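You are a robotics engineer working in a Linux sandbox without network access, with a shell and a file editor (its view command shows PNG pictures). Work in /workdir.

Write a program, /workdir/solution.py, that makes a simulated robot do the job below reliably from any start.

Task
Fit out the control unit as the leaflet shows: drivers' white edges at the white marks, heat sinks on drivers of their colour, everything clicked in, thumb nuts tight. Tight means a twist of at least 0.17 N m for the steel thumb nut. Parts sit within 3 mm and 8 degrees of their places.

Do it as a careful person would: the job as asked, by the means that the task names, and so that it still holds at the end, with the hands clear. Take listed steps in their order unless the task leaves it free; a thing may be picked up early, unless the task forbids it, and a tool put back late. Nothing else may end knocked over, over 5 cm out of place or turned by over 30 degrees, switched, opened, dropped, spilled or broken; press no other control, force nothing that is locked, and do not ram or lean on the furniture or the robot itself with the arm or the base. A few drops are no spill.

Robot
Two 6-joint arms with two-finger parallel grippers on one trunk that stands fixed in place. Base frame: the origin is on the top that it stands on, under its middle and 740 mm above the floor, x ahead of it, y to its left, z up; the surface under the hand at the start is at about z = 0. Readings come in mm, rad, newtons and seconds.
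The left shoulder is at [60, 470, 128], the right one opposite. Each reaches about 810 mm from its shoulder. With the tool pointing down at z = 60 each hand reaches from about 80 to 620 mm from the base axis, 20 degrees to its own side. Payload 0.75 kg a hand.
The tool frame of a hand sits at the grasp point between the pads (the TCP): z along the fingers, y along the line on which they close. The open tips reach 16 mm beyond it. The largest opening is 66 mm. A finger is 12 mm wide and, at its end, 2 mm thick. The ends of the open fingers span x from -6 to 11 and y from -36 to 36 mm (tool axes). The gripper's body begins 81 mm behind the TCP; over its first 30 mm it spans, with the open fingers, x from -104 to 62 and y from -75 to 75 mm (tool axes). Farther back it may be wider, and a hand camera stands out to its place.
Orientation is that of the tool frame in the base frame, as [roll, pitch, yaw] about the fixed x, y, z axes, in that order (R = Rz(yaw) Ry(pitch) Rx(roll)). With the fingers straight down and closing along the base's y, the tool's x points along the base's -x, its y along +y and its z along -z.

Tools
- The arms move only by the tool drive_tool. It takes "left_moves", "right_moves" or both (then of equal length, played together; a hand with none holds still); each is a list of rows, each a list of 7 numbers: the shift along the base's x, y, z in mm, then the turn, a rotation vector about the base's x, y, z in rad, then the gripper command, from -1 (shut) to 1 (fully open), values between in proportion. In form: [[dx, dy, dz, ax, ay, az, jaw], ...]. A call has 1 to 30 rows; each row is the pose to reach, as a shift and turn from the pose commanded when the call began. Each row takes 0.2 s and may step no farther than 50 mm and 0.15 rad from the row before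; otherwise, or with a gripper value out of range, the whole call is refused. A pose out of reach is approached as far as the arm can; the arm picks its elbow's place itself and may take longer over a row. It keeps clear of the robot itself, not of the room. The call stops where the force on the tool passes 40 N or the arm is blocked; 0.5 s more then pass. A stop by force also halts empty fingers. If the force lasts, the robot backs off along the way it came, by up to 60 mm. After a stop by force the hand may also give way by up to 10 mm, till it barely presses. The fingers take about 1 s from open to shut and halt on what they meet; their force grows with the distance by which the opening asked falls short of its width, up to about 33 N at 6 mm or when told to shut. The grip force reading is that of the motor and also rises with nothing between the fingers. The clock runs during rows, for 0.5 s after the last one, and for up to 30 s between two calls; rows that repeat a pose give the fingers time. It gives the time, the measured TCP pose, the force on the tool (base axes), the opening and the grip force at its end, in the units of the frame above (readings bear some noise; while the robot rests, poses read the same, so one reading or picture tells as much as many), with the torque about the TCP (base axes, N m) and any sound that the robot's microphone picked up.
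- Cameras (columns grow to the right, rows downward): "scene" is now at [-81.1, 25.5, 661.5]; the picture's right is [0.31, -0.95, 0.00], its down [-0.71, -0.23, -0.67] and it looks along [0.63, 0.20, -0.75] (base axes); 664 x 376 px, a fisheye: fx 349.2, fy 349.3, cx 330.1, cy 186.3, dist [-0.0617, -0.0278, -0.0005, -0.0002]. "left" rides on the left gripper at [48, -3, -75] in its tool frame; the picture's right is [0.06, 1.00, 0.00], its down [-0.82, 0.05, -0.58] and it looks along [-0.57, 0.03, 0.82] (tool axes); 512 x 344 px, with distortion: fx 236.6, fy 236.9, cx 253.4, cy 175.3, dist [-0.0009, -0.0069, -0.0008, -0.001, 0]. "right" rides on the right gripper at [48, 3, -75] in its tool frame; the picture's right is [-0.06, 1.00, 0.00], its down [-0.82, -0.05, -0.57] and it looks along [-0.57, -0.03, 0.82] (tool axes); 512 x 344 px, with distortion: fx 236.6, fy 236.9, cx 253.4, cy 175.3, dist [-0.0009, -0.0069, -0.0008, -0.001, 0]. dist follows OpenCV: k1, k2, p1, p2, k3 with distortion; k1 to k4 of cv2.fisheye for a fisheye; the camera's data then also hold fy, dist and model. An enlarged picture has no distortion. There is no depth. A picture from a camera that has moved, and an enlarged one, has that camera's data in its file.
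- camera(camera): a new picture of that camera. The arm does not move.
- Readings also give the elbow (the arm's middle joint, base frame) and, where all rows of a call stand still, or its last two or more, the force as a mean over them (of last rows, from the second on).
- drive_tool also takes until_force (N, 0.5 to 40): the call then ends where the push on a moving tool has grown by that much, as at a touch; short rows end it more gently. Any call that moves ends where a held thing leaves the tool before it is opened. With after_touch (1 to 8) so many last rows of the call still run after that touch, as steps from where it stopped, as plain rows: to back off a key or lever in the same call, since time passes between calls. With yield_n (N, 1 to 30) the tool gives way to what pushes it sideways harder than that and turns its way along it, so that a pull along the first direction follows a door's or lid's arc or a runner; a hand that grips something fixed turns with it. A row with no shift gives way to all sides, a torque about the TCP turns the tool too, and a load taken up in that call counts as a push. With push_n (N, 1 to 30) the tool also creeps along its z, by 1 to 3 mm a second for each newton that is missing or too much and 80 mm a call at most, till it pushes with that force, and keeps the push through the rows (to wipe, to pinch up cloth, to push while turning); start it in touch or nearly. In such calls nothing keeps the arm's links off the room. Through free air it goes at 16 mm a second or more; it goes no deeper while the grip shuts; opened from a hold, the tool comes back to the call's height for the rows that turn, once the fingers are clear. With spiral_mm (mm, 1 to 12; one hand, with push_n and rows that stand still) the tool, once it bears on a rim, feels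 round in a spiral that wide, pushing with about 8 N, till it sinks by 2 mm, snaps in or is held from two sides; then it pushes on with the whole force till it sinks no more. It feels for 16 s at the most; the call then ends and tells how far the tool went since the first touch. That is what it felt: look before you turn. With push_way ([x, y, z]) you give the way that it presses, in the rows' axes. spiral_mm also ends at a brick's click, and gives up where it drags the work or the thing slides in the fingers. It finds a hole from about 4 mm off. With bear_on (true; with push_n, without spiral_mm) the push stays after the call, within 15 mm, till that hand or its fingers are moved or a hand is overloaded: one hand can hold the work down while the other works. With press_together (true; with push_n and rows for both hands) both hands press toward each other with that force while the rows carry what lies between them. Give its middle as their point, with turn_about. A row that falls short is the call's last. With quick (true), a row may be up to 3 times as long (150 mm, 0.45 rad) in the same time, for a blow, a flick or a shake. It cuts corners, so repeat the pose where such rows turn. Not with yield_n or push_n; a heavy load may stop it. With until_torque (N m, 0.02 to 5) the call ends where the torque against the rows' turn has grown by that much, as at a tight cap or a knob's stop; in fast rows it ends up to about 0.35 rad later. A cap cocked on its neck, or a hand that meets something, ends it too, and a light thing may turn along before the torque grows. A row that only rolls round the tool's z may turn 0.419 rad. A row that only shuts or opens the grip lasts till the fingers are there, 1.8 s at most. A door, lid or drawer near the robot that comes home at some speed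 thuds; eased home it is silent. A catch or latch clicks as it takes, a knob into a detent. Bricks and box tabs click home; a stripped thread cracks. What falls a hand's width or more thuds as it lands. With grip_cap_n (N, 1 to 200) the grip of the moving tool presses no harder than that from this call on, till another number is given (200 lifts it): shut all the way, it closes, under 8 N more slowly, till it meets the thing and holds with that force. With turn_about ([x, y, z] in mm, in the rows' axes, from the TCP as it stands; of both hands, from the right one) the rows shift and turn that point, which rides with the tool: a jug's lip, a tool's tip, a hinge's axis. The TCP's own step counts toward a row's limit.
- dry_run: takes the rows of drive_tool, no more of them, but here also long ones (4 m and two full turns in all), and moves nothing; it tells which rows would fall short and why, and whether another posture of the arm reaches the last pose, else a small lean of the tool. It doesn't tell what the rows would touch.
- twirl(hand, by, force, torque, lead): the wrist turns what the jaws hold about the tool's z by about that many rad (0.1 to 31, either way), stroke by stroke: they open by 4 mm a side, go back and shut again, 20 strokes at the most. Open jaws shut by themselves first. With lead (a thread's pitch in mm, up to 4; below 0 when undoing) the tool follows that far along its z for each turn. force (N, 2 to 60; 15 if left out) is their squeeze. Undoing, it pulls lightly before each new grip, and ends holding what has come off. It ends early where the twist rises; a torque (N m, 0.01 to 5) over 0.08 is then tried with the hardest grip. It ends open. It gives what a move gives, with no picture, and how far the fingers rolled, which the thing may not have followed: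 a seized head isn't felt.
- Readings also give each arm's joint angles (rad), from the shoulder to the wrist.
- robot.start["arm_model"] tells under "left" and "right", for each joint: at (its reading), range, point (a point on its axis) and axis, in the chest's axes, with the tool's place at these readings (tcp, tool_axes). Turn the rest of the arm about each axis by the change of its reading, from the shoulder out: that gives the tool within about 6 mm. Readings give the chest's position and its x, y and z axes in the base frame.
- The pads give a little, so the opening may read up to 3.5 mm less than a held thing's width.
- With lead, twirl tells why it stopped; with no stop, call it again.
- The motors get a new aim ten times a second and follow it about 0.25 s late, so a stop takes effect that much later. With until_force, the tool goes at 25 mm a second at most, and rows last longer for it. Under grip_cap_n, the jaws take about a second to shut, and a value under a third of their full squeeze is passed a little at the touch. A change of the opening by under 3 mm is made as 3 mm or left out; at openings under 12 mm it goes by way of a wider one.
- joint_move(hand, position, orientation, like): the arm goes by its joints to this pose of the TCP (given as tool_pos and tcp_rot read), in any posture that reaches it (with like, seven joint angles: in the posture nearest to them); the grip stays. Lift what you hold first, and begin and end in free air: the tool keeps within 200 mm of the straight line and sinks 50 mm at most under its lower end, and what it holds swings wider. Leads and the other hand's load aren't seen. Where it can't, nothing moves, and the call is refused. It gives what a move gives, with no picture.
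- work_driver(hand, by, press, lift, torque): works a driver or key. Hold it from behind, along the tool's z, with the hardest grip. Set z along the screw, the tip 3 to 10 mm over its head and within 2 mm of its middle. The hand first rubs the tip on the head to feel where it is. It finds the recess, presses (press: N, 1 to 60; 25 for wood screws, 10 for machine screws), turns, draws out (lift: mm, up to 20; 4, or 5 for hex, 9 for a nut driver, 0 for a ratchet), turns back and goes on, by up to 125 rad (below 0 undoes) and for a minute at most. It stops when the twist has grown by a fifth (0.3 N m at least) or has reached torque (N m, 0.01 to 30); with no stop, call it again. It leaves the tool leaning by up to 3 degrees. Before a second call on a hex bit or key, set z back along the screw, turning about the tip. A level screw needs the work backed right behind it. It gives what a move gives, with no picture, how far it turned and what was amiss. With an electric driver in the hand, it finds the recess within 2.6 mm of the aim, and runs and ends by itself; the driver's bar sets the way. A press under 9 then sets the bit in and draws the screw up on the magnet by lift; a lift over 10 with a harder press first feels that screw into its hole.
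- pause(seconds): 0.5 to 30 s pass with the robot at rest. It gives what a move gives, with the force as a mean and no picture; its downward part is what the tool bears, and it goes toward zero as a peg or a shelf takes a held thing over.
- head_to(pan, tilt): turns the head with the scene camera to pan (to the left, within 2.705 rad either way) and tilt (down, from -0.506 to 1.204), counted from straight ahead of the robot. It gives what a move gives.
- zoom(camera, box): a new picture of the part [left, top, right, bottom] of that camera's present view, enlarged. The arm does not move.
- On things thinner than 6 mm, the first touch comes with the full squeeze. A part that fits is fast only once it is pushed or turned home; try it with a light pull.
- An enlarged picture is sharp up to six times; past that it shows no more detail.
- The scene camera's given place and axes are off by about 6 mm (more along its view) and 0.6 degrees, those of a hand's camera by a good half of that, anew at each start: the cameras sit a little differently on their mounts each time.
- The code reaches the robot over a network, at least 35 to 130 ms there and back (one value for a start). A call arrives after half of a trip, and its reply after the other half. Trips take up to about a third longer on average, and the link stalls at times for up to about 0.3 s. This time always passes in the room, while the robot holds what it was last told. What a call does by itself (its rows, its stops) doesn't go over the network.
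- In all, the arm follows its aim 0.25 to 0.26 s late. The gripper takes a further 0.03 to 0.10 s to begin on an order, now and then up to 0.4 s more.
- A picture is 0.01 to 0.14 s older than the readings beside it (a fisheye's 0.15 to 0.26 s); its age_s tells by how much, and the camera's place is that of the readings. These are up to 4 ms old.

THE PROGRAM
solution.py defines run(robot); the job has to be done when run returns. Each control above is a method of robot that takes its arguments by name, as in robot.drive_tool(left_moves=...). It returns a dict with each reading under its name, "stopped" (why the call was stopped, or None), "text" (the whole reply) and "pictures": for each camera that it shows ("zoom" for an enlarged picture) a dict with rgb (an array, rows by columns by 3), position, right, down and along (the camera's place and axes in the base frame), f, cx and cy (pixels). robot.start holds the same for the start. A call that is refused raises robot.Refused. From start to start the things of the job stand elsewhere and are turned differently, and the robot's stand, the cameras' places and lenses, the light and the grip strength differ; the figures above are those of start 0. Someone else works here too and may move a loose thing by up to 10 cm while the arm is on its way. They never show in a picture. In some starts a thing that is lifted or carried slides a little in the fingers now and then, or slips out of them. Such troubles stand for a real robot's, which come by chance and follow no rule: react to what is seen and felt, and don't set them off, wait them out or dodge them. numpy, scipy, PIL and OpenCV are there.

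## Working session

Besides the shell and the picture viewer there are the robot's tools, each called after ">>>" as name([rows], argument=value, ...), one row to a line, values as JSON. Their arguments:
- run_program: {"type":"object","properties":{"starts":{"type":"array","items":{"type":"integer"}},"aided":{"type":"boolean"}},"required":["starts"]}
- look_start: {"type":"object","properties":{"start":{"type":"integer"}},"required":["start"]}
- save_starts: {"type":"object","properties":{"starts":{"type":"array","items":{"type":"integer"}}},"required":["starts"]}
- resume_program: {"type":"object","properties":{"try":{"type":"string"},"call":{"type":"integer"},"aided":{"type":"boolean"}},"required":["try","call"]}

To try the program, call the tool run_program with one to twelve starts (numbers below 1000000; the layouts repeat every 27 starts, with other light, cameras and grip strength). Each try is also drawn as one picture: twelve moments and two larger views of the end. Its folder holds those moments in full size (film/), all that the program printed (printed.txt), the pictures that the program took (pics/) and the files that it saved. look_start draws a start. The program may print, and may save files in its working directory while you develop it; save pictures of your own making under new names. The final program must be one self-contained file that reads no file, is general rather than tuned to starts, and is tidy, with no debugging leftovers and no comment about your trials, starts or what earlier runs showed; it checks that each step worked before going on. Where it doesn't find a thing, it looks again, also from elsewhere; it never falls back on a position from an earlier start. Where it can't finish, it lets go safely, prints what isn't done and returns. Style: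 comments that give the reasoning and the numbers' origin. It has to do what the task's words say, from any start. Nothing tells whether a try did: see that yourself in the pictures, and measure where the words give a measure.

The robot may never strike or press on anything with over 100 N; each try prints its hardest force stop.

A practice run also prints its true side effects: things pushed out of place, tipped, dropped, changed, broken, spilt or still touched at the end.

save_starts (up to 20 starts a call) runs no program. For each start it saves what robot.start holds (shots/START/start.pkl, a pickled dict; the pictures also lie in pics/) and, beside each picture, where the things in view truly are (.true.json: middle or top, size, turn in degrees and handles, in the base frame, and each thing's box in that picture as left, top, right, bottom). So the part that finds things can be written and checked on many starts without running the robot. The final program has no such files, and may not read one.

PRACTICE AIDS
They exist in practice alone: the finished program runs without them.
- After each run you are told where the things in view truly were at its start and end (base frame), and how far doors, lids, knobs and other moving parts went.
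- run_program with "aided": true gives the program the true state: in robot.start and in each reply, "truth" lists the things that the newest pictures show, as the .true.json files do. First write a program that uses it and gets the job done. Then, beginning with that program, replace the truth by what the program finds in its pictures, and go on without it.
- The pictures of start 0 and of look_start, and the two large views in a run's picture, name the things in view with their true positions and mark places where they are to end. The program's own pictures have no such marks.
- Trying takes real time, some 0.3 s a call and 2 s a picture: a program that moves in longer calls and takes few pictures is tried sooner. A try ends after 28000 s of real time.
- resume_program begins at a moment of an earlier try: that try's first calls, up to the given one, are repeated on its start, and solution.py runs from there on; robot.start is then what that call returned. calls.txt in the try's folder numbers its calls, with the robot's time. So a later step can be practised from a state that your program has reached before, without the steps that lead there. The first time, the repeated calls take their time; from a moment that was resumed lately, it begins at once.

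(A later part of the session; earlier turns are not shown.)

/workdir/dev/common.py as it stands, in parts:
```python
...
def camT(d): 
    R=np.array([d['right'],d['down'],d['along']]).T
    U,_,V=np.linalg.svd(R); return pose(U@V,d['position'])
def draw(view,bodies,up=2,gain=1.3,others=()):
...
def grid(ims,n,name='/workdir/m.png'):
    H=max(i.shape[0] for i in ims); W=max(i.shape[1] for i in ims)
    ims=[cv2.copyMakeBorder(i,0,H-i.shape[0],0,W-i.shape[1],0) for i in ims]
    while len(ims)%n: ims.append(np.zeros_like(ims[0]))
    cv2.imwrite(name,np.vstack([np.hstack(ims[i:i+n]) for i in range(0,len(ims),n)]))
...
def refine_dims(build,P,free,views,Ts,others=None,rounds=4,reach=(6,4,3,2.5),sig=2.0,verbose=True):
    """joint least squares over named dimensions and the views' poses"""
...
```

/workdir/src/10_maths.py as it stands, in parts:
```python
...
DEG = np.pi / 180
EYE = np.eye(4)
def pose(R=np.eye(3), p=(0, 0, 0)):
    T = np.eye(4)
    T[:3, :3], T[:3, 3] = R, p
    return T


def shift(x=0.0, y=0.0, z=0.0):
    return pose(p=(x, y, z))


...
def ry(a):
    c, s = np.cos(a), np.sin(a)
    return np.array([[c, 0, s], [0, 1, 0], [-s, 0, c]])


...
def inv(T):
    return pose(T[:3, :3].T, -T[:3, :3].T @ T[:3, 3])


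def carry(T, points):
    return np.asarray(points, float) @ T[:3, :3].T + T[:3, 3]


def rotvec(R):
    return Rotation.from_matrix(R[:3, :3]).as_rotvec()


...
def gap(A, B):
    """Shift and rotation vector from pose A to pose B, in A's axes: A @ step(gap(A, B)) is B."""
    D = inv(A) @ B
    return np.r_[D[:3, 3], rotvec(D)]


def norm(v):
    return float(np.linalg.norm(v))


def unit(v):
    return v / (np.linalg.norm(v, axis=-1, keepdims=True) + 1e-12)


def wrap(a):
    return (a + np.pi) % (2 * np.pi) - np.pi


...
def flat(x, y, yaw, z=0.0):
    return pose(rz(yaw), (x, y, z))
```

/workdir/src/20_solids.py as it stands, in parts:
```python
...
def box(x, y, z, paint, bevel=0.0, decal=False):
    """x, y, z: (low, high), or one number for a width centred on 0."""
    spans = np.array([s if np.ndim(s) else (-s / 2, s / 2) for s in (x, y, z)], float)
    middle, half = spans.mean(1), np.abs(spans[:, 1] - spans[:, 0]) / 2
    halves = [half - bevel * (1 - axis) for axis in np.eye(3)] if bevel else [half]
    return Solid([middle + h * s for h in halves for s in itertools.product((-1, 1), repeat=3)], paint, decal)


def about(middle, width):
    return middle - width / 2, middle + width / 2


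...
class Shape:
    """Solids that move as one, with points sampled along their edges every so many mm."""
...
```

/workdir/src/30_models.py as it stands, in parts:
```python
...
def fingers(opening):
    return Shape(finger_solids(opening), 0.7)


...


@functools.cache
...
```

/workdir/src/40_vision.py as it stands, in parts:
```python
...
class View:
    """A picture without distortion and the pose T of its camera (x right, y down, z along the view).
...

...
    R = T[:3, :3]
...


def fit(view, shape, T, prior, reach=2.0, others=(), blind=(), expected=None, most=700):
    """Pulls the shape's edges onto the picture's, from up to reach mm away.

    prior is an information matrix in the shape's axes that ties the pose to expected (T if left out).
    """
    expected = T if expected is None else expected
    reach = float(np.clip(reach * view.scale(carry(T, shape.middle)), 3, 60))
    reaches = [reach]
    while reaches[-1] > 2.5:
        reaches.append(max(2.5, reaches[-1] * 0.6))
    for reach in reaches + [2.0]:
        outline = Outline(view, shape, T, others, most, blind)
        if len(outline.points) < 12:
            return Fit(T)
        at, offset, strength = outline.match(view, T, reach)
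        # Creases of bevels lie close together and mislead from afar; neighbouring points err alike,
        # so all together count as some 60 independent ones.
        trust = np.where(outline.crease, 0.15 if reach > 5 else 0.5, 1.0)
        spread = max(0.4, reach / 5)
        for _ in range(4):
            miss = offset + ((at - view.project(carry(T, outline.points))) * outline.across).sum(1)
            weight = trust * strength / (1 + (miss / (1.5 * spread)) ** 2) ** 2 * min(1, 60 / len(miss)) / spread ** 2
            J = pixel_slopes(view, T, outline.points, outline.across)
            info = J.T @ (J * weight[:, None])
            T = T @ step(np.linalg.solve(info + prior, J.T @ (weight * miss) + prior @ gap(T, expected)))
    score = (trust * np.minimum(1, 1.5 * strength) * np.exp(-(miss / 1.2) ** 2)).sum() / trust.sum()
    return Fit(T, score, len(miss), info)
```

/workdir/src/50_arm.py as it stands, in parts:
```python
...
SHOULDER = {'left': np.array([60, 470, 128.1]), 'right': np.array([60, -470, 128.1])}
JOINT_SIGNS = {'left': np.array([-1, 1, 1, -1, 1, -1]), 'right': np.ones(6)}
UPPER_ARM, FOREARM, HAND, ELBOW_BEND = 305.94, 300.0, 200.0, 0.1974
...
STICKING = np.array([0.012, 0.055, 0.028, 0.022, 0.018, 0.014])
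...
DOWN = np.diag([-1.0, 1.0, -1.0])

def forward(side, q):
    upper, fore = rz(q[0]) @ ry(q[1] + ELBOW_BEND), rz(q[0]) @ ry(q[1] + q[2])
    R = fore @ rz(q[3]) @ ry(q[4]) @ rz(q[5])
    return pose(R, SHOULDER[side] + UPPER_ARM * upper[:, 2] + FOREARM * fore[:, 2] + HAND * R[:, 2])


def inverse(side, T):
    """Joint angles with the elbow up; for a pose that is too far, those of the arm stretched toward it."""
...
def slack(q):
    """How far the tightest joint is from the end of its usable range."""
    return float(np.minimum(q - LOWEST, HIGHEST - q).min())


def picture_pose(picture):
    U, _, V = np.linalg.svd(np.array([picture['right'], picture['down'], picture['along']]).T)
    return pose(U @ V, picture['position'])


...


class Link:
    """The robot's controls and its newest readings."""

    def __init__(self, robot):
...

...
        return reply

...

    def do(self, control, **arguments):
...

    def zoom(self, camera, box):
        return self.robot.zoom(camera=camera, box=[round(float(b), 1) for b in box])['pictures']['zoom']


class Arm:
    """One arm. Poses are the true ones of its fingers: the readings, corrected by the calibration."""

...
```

View /workdir/m.png

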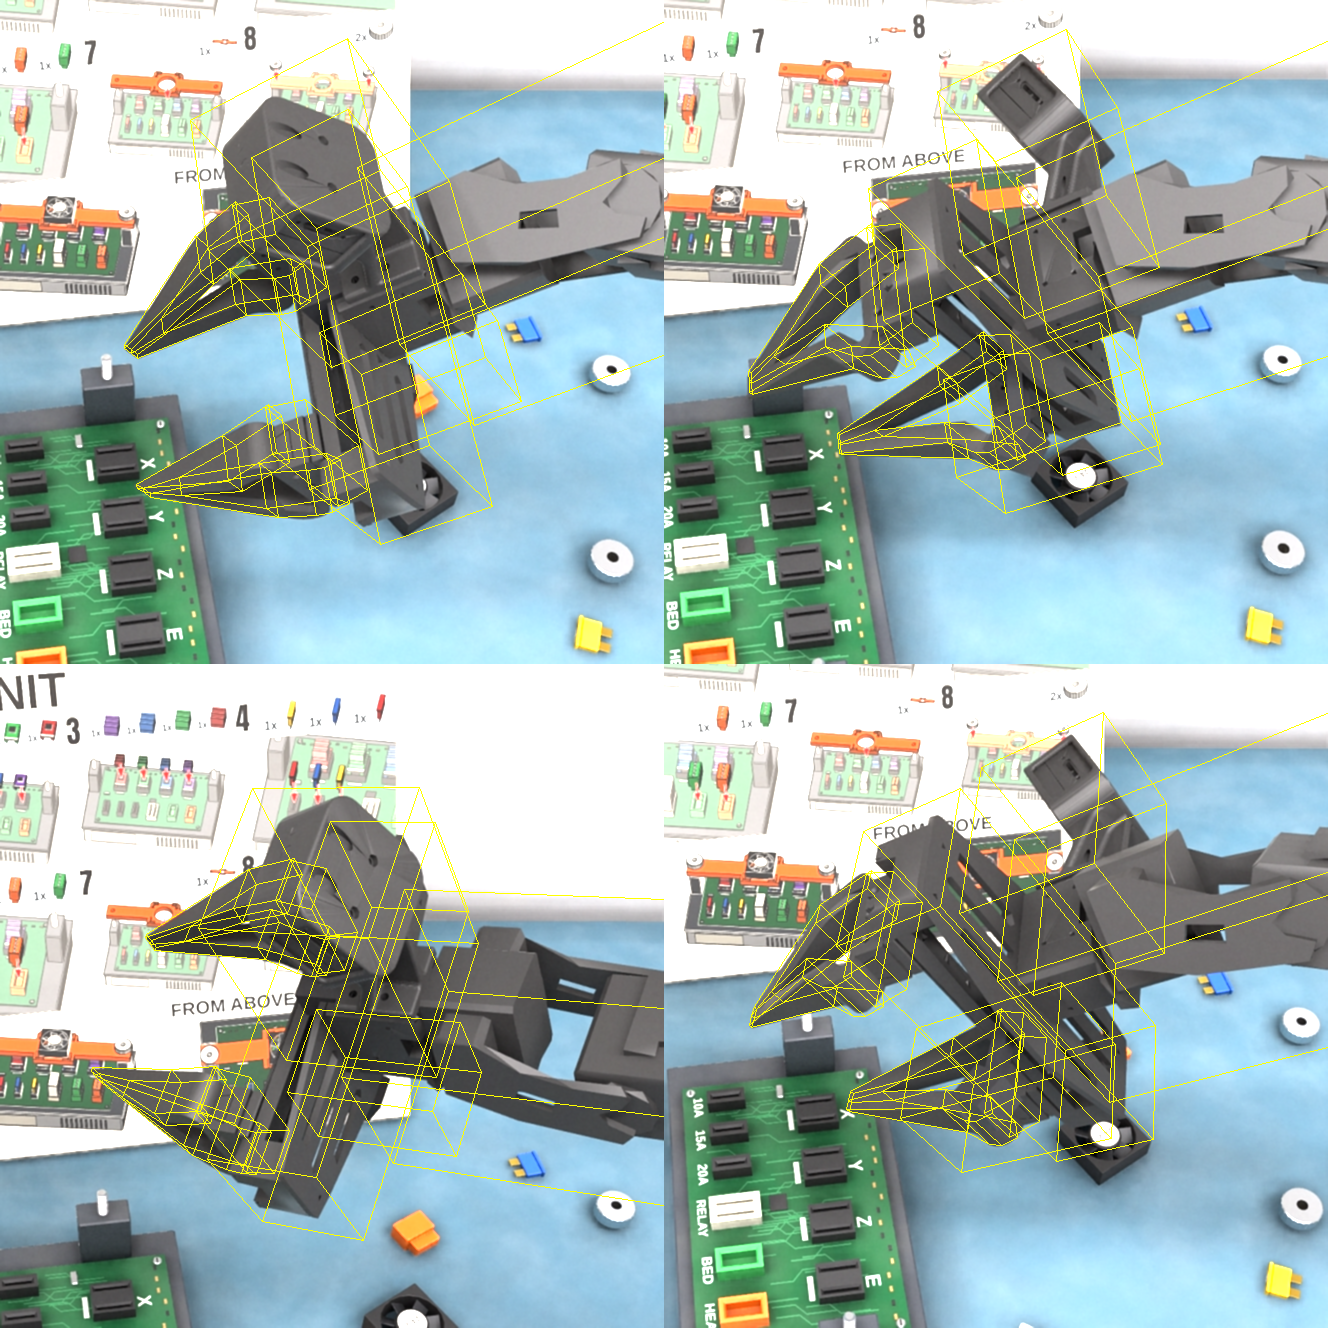

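```bash
cd /workdir && python3 - <<'E'
import re
s=open('src/30_models.py').read()
s+='''

# Rail, camera, empty camera mount and wrist, each a little larger than it shows in pictures.
HAND_BODY = Shape([box((-28, 30), 152, (-112, -68), 'black'), box((25, 64), 40, (-115, -64), 'black'),
                   box((-105, -20), 56, (-140, -80), 'black'), box(70, 84, (-235, -112), 'black')], 8)


@functools.cache
def hand_points(opening):
    """Points on the fingers, and on the rest of the hand."""
    on_fingers = fingers(2).edge_at[::5]
    return on_fingers + np.outer(np.sign(on_fingers[:, 1]), [0, opening / 2 - 1, 0]), HAND_BODY.edge_at
'''
open('src/30_models.py','w').write(s)
s=open('src/50_arm.py').read()
s=s[:s.index('def picture_pose')]+'''def picture_pose(picture):
    U, _, V = np.linalg.svd(np.array([picture['right'], picture['down'], picture['along']]).T)
    return pose(U @ V, picture['position'])


class Trouble(Exception):
    """A step did not come out as it should."""


class Link:
    """The robot's controls and its newest readings."""

    def __init__(self, robot):
        self.robot, self.angles = robot, {}
        self.take(robot.start)

    def take(self, reply):
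        # The place of the TCP is given with more digits than the joints' angles that it comes from.
        self.last = reply
        for side in SHOULDER:
            q = np.array(reply[f'{side}_joint angles'])[[0, 1, 3, 4, 5, 6]] * JOINT_SIGNS[side]
            self.angles[side] = q
            self.refine(side, pose(forward(side, q)[:3, :3], reply[f'{side}_tool_pos']))
        return reply

    def refine(self, side, T):
        change = wrap(inverse(side, T) - self.angles[side])
        if np.abs(change).max() < 0.03:
            self.angles[side] = self.angles[side] + change

    def do(self, control, **arguments):
        return self.take(getattr(self.robot, control)(**arguments))

    def zoom(self, camera, box):
        return self.robot.zoom(camera=camera, box=[round(float(b), 1) for b in box])['pictures']['zoom']


class Arm:
    """One arm. Poses are the true ones of its fingers: the readings, corrected by the calibration."""

    def __init__(self, link, side, lens):
        self.link, self.side, self.lens = link, side, lens
        self.offsets, self.flange = np.zeros(6), EYE
        self.mount = self.eye = inv(forward(side, self.q)) @ picture_pose(lens)     # the camera as told, and as it is
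        self.tint = View(lens, EYE).tint
        self.aim, self.jaw = self.q, 1.0
        self.lead = np.zeros(6)                 # the way that each joint has turned last
        self.held, self.grip = None, None       # the part between the fingers and its pose in the tool frame

    def reading(self, name):
        return self.link.last[f'{self.side}_{name}']

    @property
    def q(self):
        return self.link.angles[self.side]

    @property
    def opening(self):
        return self.reading('gripper_width')

    @property
    def T(self):
        return self.place(self.q)

    def place(self, q):
        return forward(self.side, q + self.offsets) @ self.flange

    def solve(self, T):
        q = inverse(self.side, T @ inv(self.flange)) - self.offsets
        return np.r_[q[:5], wrap(q[5])]

    def within_reach(self, T):
        """The pose T, drawn level toward the shoulder by as much as it lies out of reach."""
        wrist = carry(T @ inv(self.flange), (0, 0, -HAND)) - SHOULDER[self.side]
        excess = norm(wrist[:2]) - np.sqrt(max(REACH ** 2 - wrist[2] ** 2, 0))
        return shift(*(-max(excess, 0) * unit(wrist[:2]))) @ T

    def bodies(self):
        """What of the hand hides things from its camera."""
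        return [(fingers(round(self.opening * 2) / 2), self.T)] + ([(self.held.shape, self.T @ self.grip)] if self.held else [])

    def look(self, points, margin=0.0):
        """An enlarged picture that shows these points with so many mm round them."""
        lens, X = self.lens, carry(inv(self.T @ self.eye), np.atleast_2d(points))
        depth = np.maximum(X[:, 2:], 30)
        at, pad = lens['f'] * X[:, :2] / depth + [lens['cx'], lens['cy']], lens['f'] * margin / depth
        size = np.array(lens['rgb'].shape[1::-1], float)
        low, high = np.clip((at - pad).min(0), 0, size), np.clip((at + pad).max(0), 0, size)
        half = size / 2 * np.clip(((high - low) / size).max(), 1 / 6, 1)
        middle = np.clip((low + high) / 2, half, size - half)
        picture = self.link.zoom(self.side, [*(middle - half), *(middle + half)])
        self.link.refine(self.side, picture_pose(picture) @ inv(self.mount))
        return View(picture, self.T @ self.eye, self.tint)

    def follow(self, aims, **options):
        """Moves the motors' aim through these joint angles, a row each, or more where a step is too long."""
        path = []
        for start, end in zip([self.aim, *aims], aims):
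            n = 1
            while True:
                poses = [forward(self.side, start + (end - start) * k / n) for k in range(n + 1)]
                steps = np.array([gap(A, B) for A, B in zip(poses, poses[1:])])
                if np.linalg.norm(steps[:, :3], axis=1).max() < 45 and np.linalg.norm(steps[:, 3:], axis=1).max() < 0.14:
                    break
                n += 1 + n // 4
            path += [start + (end - start) * k / n for k in range(1, n + 1)]
            self.lead = np.clip(self.lead + (end - start) / (STICKING / 2), -1, 1)
        # 20 rows turn by less than half a turn, so that their rotation vectors stay unambiguous.
        for first in range(0, len(path), 20):
            part, A = path[first:first + 20], forward(self.side, self.aim)
            rows = [[*map(float, B[:3, 3] - A[:3, 3]), *map(float, rotvec(B[:3, :3] @ A[:3, :3].T)), float(self.jaw)]
                    for B in (forward(self.side, q) for q in part)]
            reply = self.link.do('drive_tool', **{f'{self.side}_moves': rows}, **options)
            self.aim = self.q if reply['stopped'] else part[-1]
            if reply['stopped']:
                break
        return reply

    def open_to(self, width, **options):
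        self.jaw = float(np.clip(width / 33 - 1, -1, 1))
        return self.follow([self.aim] * 3, **options)

    def come_in(self, aim, way, back=25.0):
        """Arrives at the aim along the direction way, from so many mm back, with every joint last moved as it
        moves on that way. Then the joints' friction holds the hand off its aim by the same amount each time,
        and the hand goes straight on when the aim does."""
        T = self.place(aim)
        line = [aim + wrap(self.solve(self.within_reach(shift(*-way * d) @ T)) - self.solve(self.within_reach(T)))
                for d in (back, 0.6 * back, 0.25 * back, 0)]
        turning = np.where(line[-1] - line[-2] < -1e-3, -1, 1)
        wound = aim - turning * np.maximum(turning * (aim - line[0]), 1.3 * STICKING)
        return self.follow([line[0], wound, wound, *(wound + (aim - wound) * k for k in (0.4, 0.75, 1, 1, 1))])

    def glide(self, poses, **options):
        """Goes on from where the hand is through these poses. A joint that turns back is first given its slack."""
        q, lead, aims = self.q, self.lead, []
        sag = self.aim - q - lead * BAND / 2
        for T in poses:
            new = q + wrap(self.solve(self.within_reach(T)) - q)
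            turned = np.where(np.abs(new - q) > 0.002, np.sign(new - q), lead)
            if (turned * lead < 0).any():
                aims.append(q + sag + turned * BAND / 2)
            q, lead = new, turned
            aims.append(q + sag + lead * BAND / 2)
        reply = self.follow([*aims, aims[-1]], **options)
        self.lead = lead
        return reply
'''
s=s.replace("DOWN = np.diag","BAND = np.array([0.008, 0.035, 0.018, 0.014, 0.012, 0.008])\nREACH = 604.0\nDOWN = np.diag")
open('src/50_arm.py','w').write(s)
s=open('src/40_vision.py').read()
s=s.replace('''def fit(view''','''def adjoint(T):
    """Takes a small step in the axes of pose T to the same motion as a step of the frame that T is given in."""
    R = T[:3, :3]
    return np.block([[R, np.cross(T[:3, 3], R.T).T], [np.zeros((3, 3)), R]])


def fit(view''')
open('src/40_vision.py','w').write(s)
E
cat > dev/geo_leaf.py <<'E'
exec(open('dev/common.py').read())
ims=[]
for s in (1,3,6,10,16,19):
    L=pickle.load(open(f'runs/006_start{s}/log.pkl','rb'))['log']
    print([d['name'] for d in L])
    d=[d for d in L if d['name']=='leaf'][0]
    ims.append(d['rgb'][:,:,::-1])
grid([cv2.resize(i,(500,500)) for i in ims],3)
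E
rm -f m.png; python3 dev/geo_leaf.py | head -1
```

```text
['full', 'leaf', 'unit', 'tl', 'tr']
```

View /workdir/m.png

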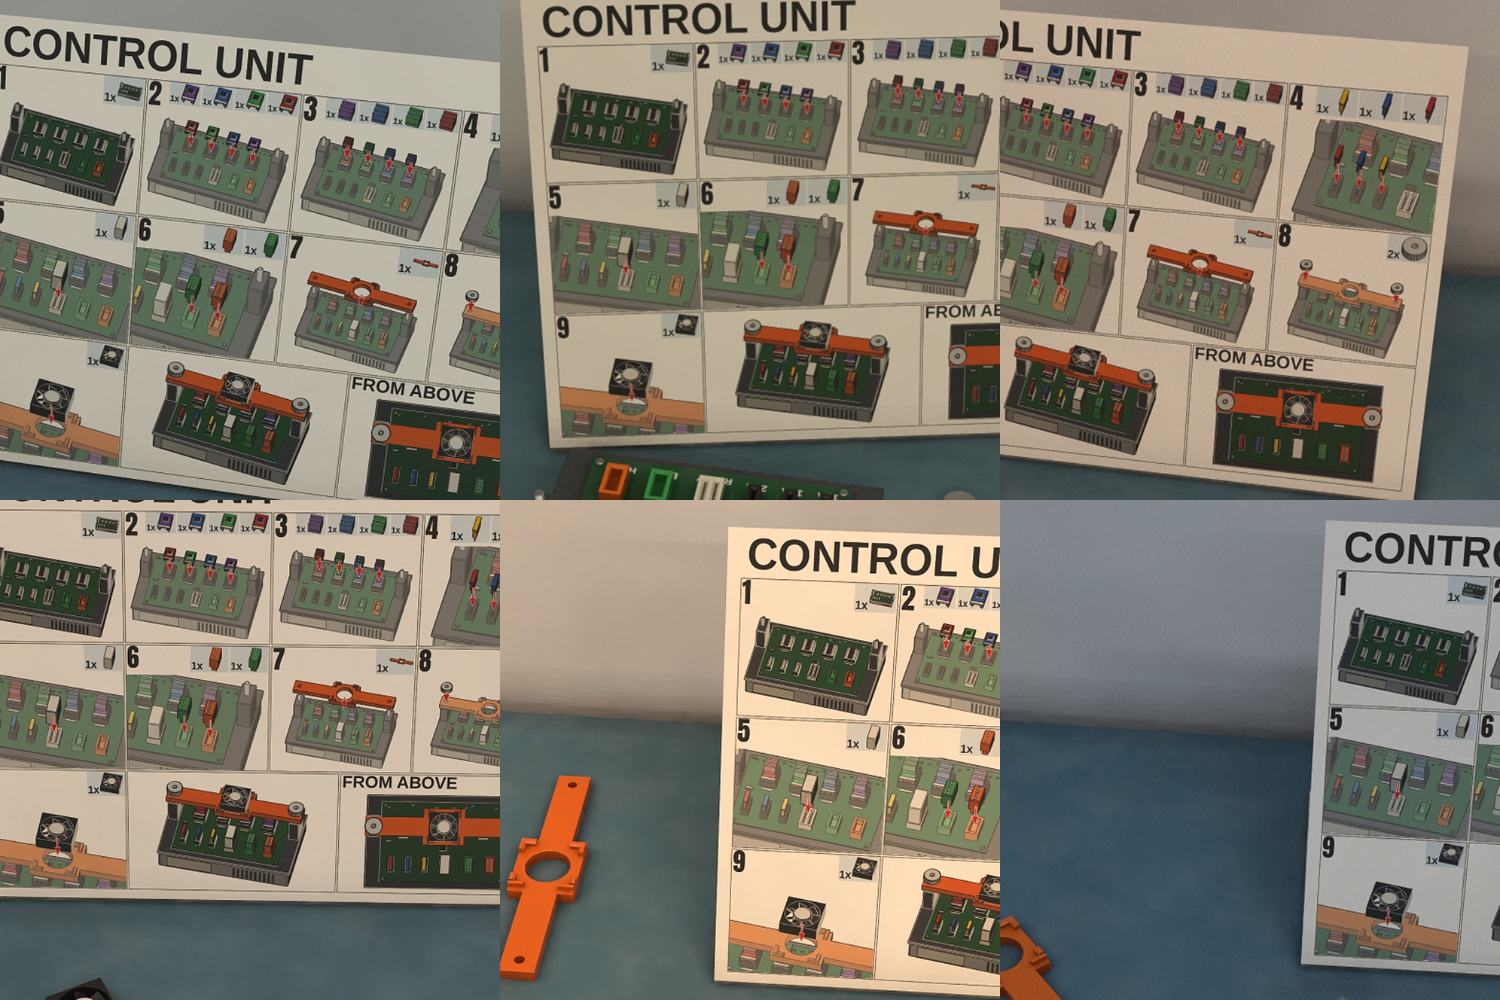

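```bash
cd /workdir && cat > src/55_survey.py <<'E'

# ------------------------------------------------------------------ the table, as the scene camera shows it

AREA = np.array([[-60, -640], [700, 640]])      # corners of the stretch of table that is searched
PLAN_SCALE = 1.5                                # pixels per mm, about what the enlarged pictures resolve


def scene_box(lens, points):
    """The box of the fisheye's picture that holds these points."""
    K = np.array([[lens['f'], 0, lens['cx']], [0, lens['fy'], lens['cy']], [0, 0, 1]])
    X = carry(inv(picture_pose(lens)), points)[None]
    at = cv2.fisheye.projectPoints(X, np.zeros(3), np.zeros(3), K, np.array(lens['dist'], float))[0][0]
    size = lens['rgb'].shape[1::-1]
    return [*np.clip(at.min(0), 0, size), *np.clip(at.max(0), 0, size)]


def stitched(lens, tiles):
    """Joins enlarged pictures into one view from the same place that looks straight down: a plan of the table."""
    origin, tint = np.array(lens['position'], float), View(lens, EYE).tint
    height, width = ((AREA[1] - AREA[0]) * PLAN_SCALE).astype(int)
    T = pose([[0, -1, 0], [-1, 0, 0], [0, 0, -1]], origin)
    f, (cy, cx) = origin[2] * PLAN_SCALE, (AREA[1] - origin[:2]) * PLAN_SCALE
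    total, weights = np.zeros((height, width, 3), np.float32), np.full((height, width), 1e-3, np.float32)
    for tile in tiles:
        H = (np.array([[tile['f'], 0, tile['cx']], [0, tile['f'], tile['cy']], [0, 0, 1]]) @ picture_pose(tile)[:3, :3].T
             @ T[:3, :3] @ np.linalg.inv([[f, 0, cx], [0, f, cy], [0, 0, 1]]))
        weight = np.outer(*(np.hanning(n) for n in tile['rgb'].shape[:2])).astype(np.float32) ** 2 * 1e6
        rgb = (tile['rgb'] / View(tile, EYE, tint).gain * np.exp(tint)).astype(np.float32)
        weight, rgb = (cv2.warpPerspective(image, H, (width, height), flags=cv2.INTER_LINEAR | cv2.WARP_INVERSE_MAP)
                       for image in (weight, rgb))
        total += rgb * weight[..., None]
        weights += weight
    return View({'rgb': total / weights[..., None], 'f': f, 'cx': cx, 'cy': cy}, T, tint)
E
cat > dev/geo_leaf.py <<'E'
exec(open('dev/common.py').read())
S=pickle.load(open('runs/011_start3/survey.pkl','rb'))
t0=time.time(); v=stitched(S[0],S[1:]); print(time.time()-t0,v.gain)
cv2.imwrite('m.png',np.clip(v.rgb/v.gain,0,255).astype('u1')[:,:,::-1])
# leaflet corners in the start-0 fisheye
d=pickle.load(open('shots/0/start.pkl','rb'))['pictures']['scene']
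cv2.imwrite('m2.png',cv2.resize(d['rgb'][40:220,310:520,::-1],None,fx=5,fy=5,interpolation=cv2.INTER_CUBIC))
E
rm -f m.png; python3 dev/geo_leaf.py
```

```text
0.47226762771606445 [1.039 1.014 0.923]
```

View /workdir/m.png

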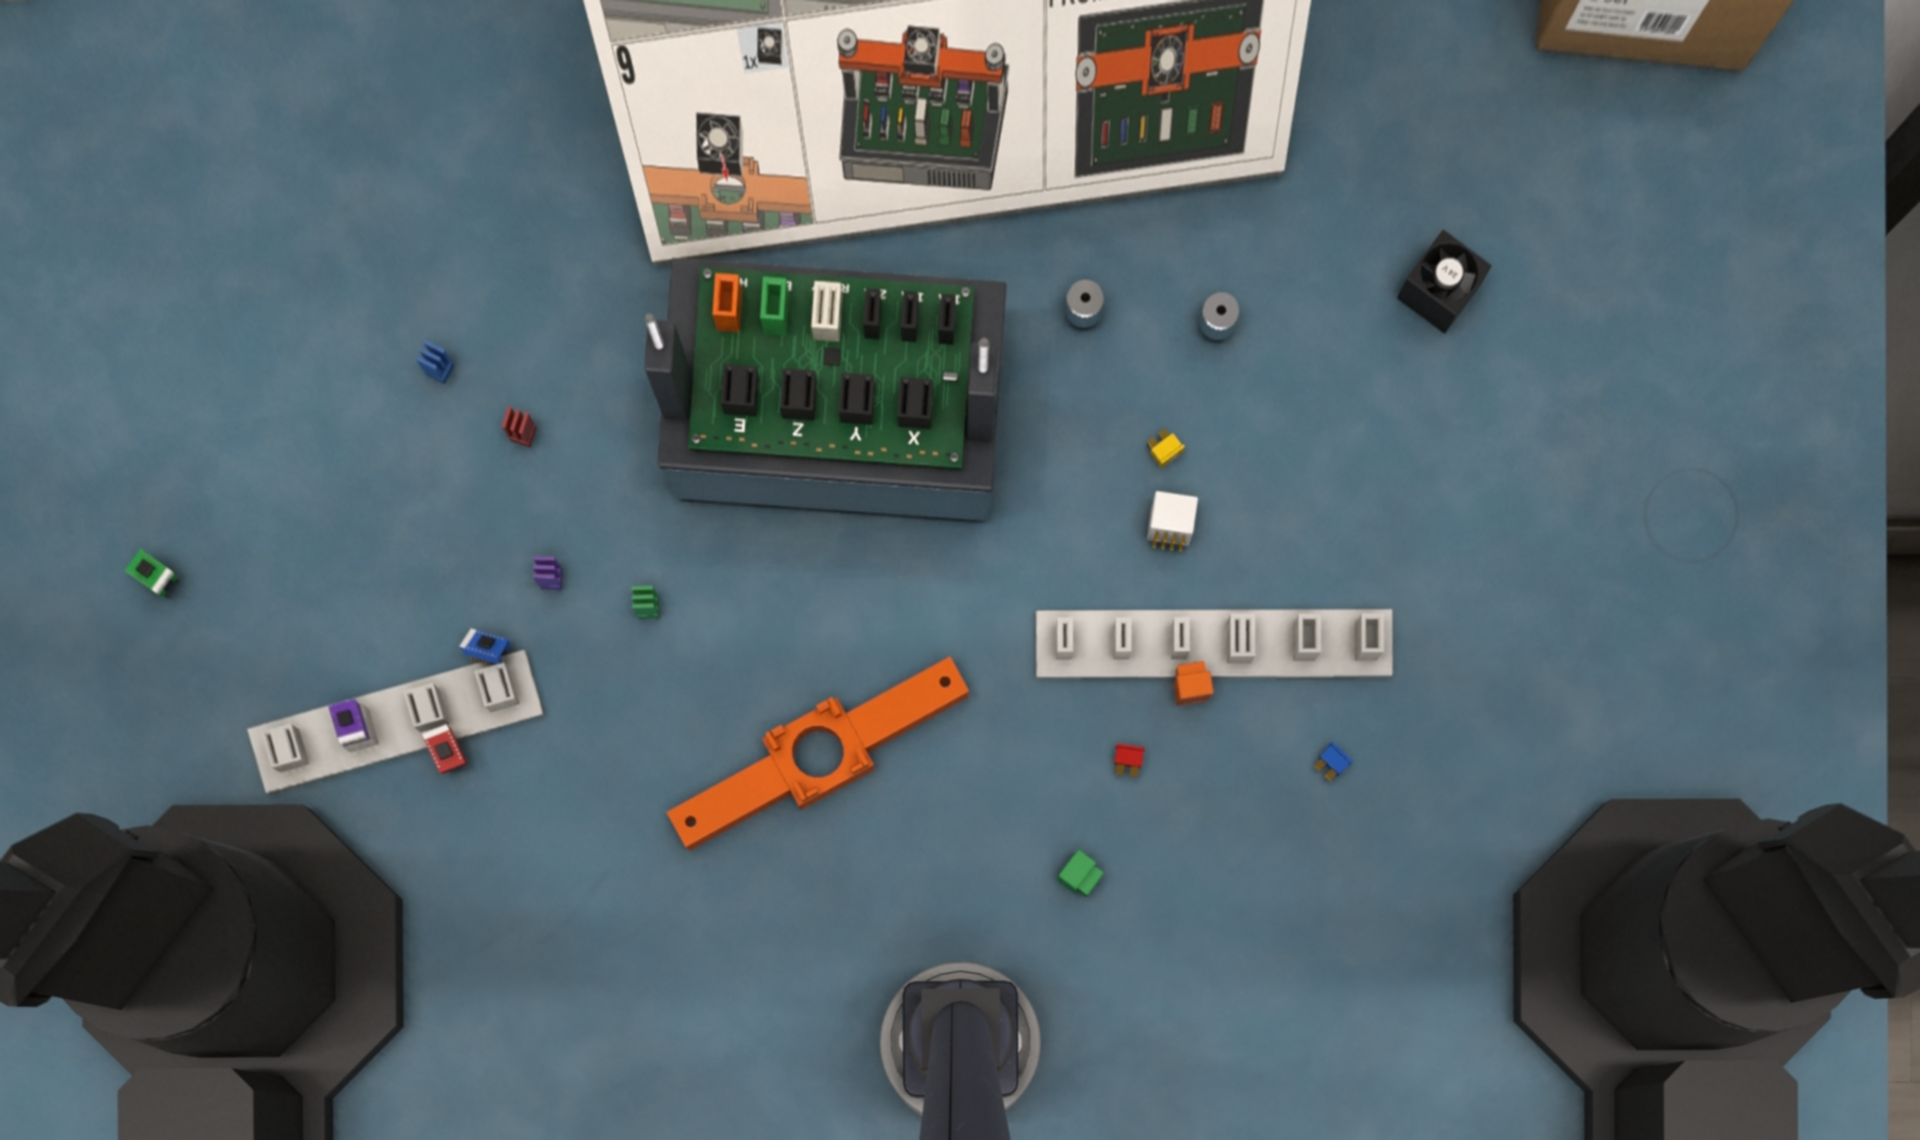

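View /workdir/m2.png

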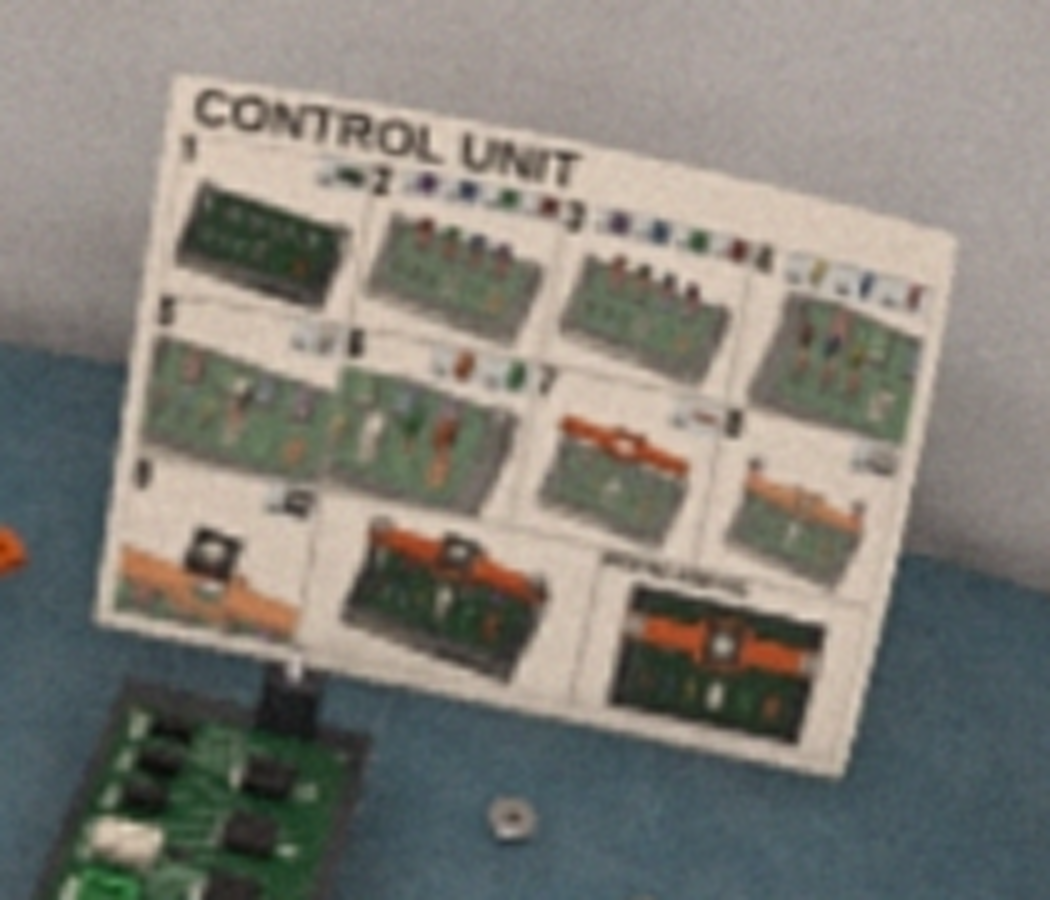

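```bash
cd /workdir && cat > dev/geo_leaf.py <<'E'
exec(open('dev/common.py').read())
d=pickle.load(open('shots/0/start.pkl','rb'))['pictures']['scene']
px=(np.array([[95,624],[843,777],[957,236],[175,74]])+.5)/5-.5+[310,40]
K=np.array([[d['f'],0,d['cx']],[0,d['fy'],d['cy']],[0,0,1]]); n=cv2.fisheye.undistortPoints(px[None],K,np.array(d['dist']))[0]
C=camT(d)
def res(x):
    T=flat(x[0],x[1],x[2])@pose(ry(x[3])); X=carry(inv(C),carry(T,[[0,x[4]/2,0],[0,-x[4]/2,0],[0,-x[4]/2,x[5]],[0,x[4]/2,x[5]]])); return (X[:,:2]/X[:,2:]-n).ravel()*350
s=least_squares(res,[520,0,0,.3,420,297]); print(s.x,s.x[3]/DEG,s.fun)
S=pickle.load(open('runs/011_start3/survey.pkl','rb')); v=stitched(S[0],S[1:])
def P(u,w): return np.array([700-w/1.5,640-u/1.5])
def drack(P,raw=False):
    s=[box(P['L'],P['W'],(0,P['t']),'white')]+[box(about((k-1.5)*P['p'],P['sx']),P['sy'],(1,P['h']),'white') for k in range(4)]
    return s if raw else Shape(s,1)
def frack(P,raw=False):
    s=[box(P['L'],P['W'],(0,P['t']),'white')]+[box(about(P[f'x{k}'],w),dd,(1,P['t']+h),'white') for k,(w,dd,h) in enumerate([(9,22,10)]*3+[(16,28,9)]+[(14,25,11)]*2)]
    return s if raw else Shape(s,1)
Pd,Td=refine_dims(drack,dict(L=191,W=43,t=2.5,p=48,sx=20,sy=24,h=11),['L','W','t','p','sx','sy','h'],[v],[flat(*P(395,721),-74*DEG)],reach=(6,4,3,2.5))
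Pf,Tf=refine_dims(frack,dict(L=237,W=44,t=2.5,x0=-99,x1=-61,x2=-22,x3=17,x4=60,x5=101),['L','W','t']+[f'x{k}' for k in range(6)],[v],[flat(*P(1214,643),-90*DEG)])
print(Td[0][:3,3],Tf[0][:3,3])
im=draw(v,[(drack(Pd),Td[0]),(frack(Pf),Tf[0])],up=2,gain=1)
grid([im[1200:1650,420:1220],im[1120:1570,2030:2830]],2)
E
rm -f m.png; python3 dev/geo_leaf.py
```

```text
[562.908  27.41    0.039   0.536 415.185 296.918] 30.715128549375773 [ 0.095 -0.27  -0.024  0.262  0.015 -0.299 -0.079  0.315]
rms 0.164 L=190.48(1.50) W=44.68(0.58) t=2.27(0.18) p=47.96(0.39) sx=19.10(0.42) sy=24.20(0.85) h=14.16(0.51)
rms 0.128 L=236.95(1.39) W=44.74(0.31) t=2.20(0.19) x0=-97.34(0.66) x1=-59.16(0.49) x2=-20.91(0.36) x3=16.13(0.29) x4=61.97(0.42) x5=103.12(0.62)
[218.144 375.494   0.252] [ 270.826 -169.023   -1.011]
```

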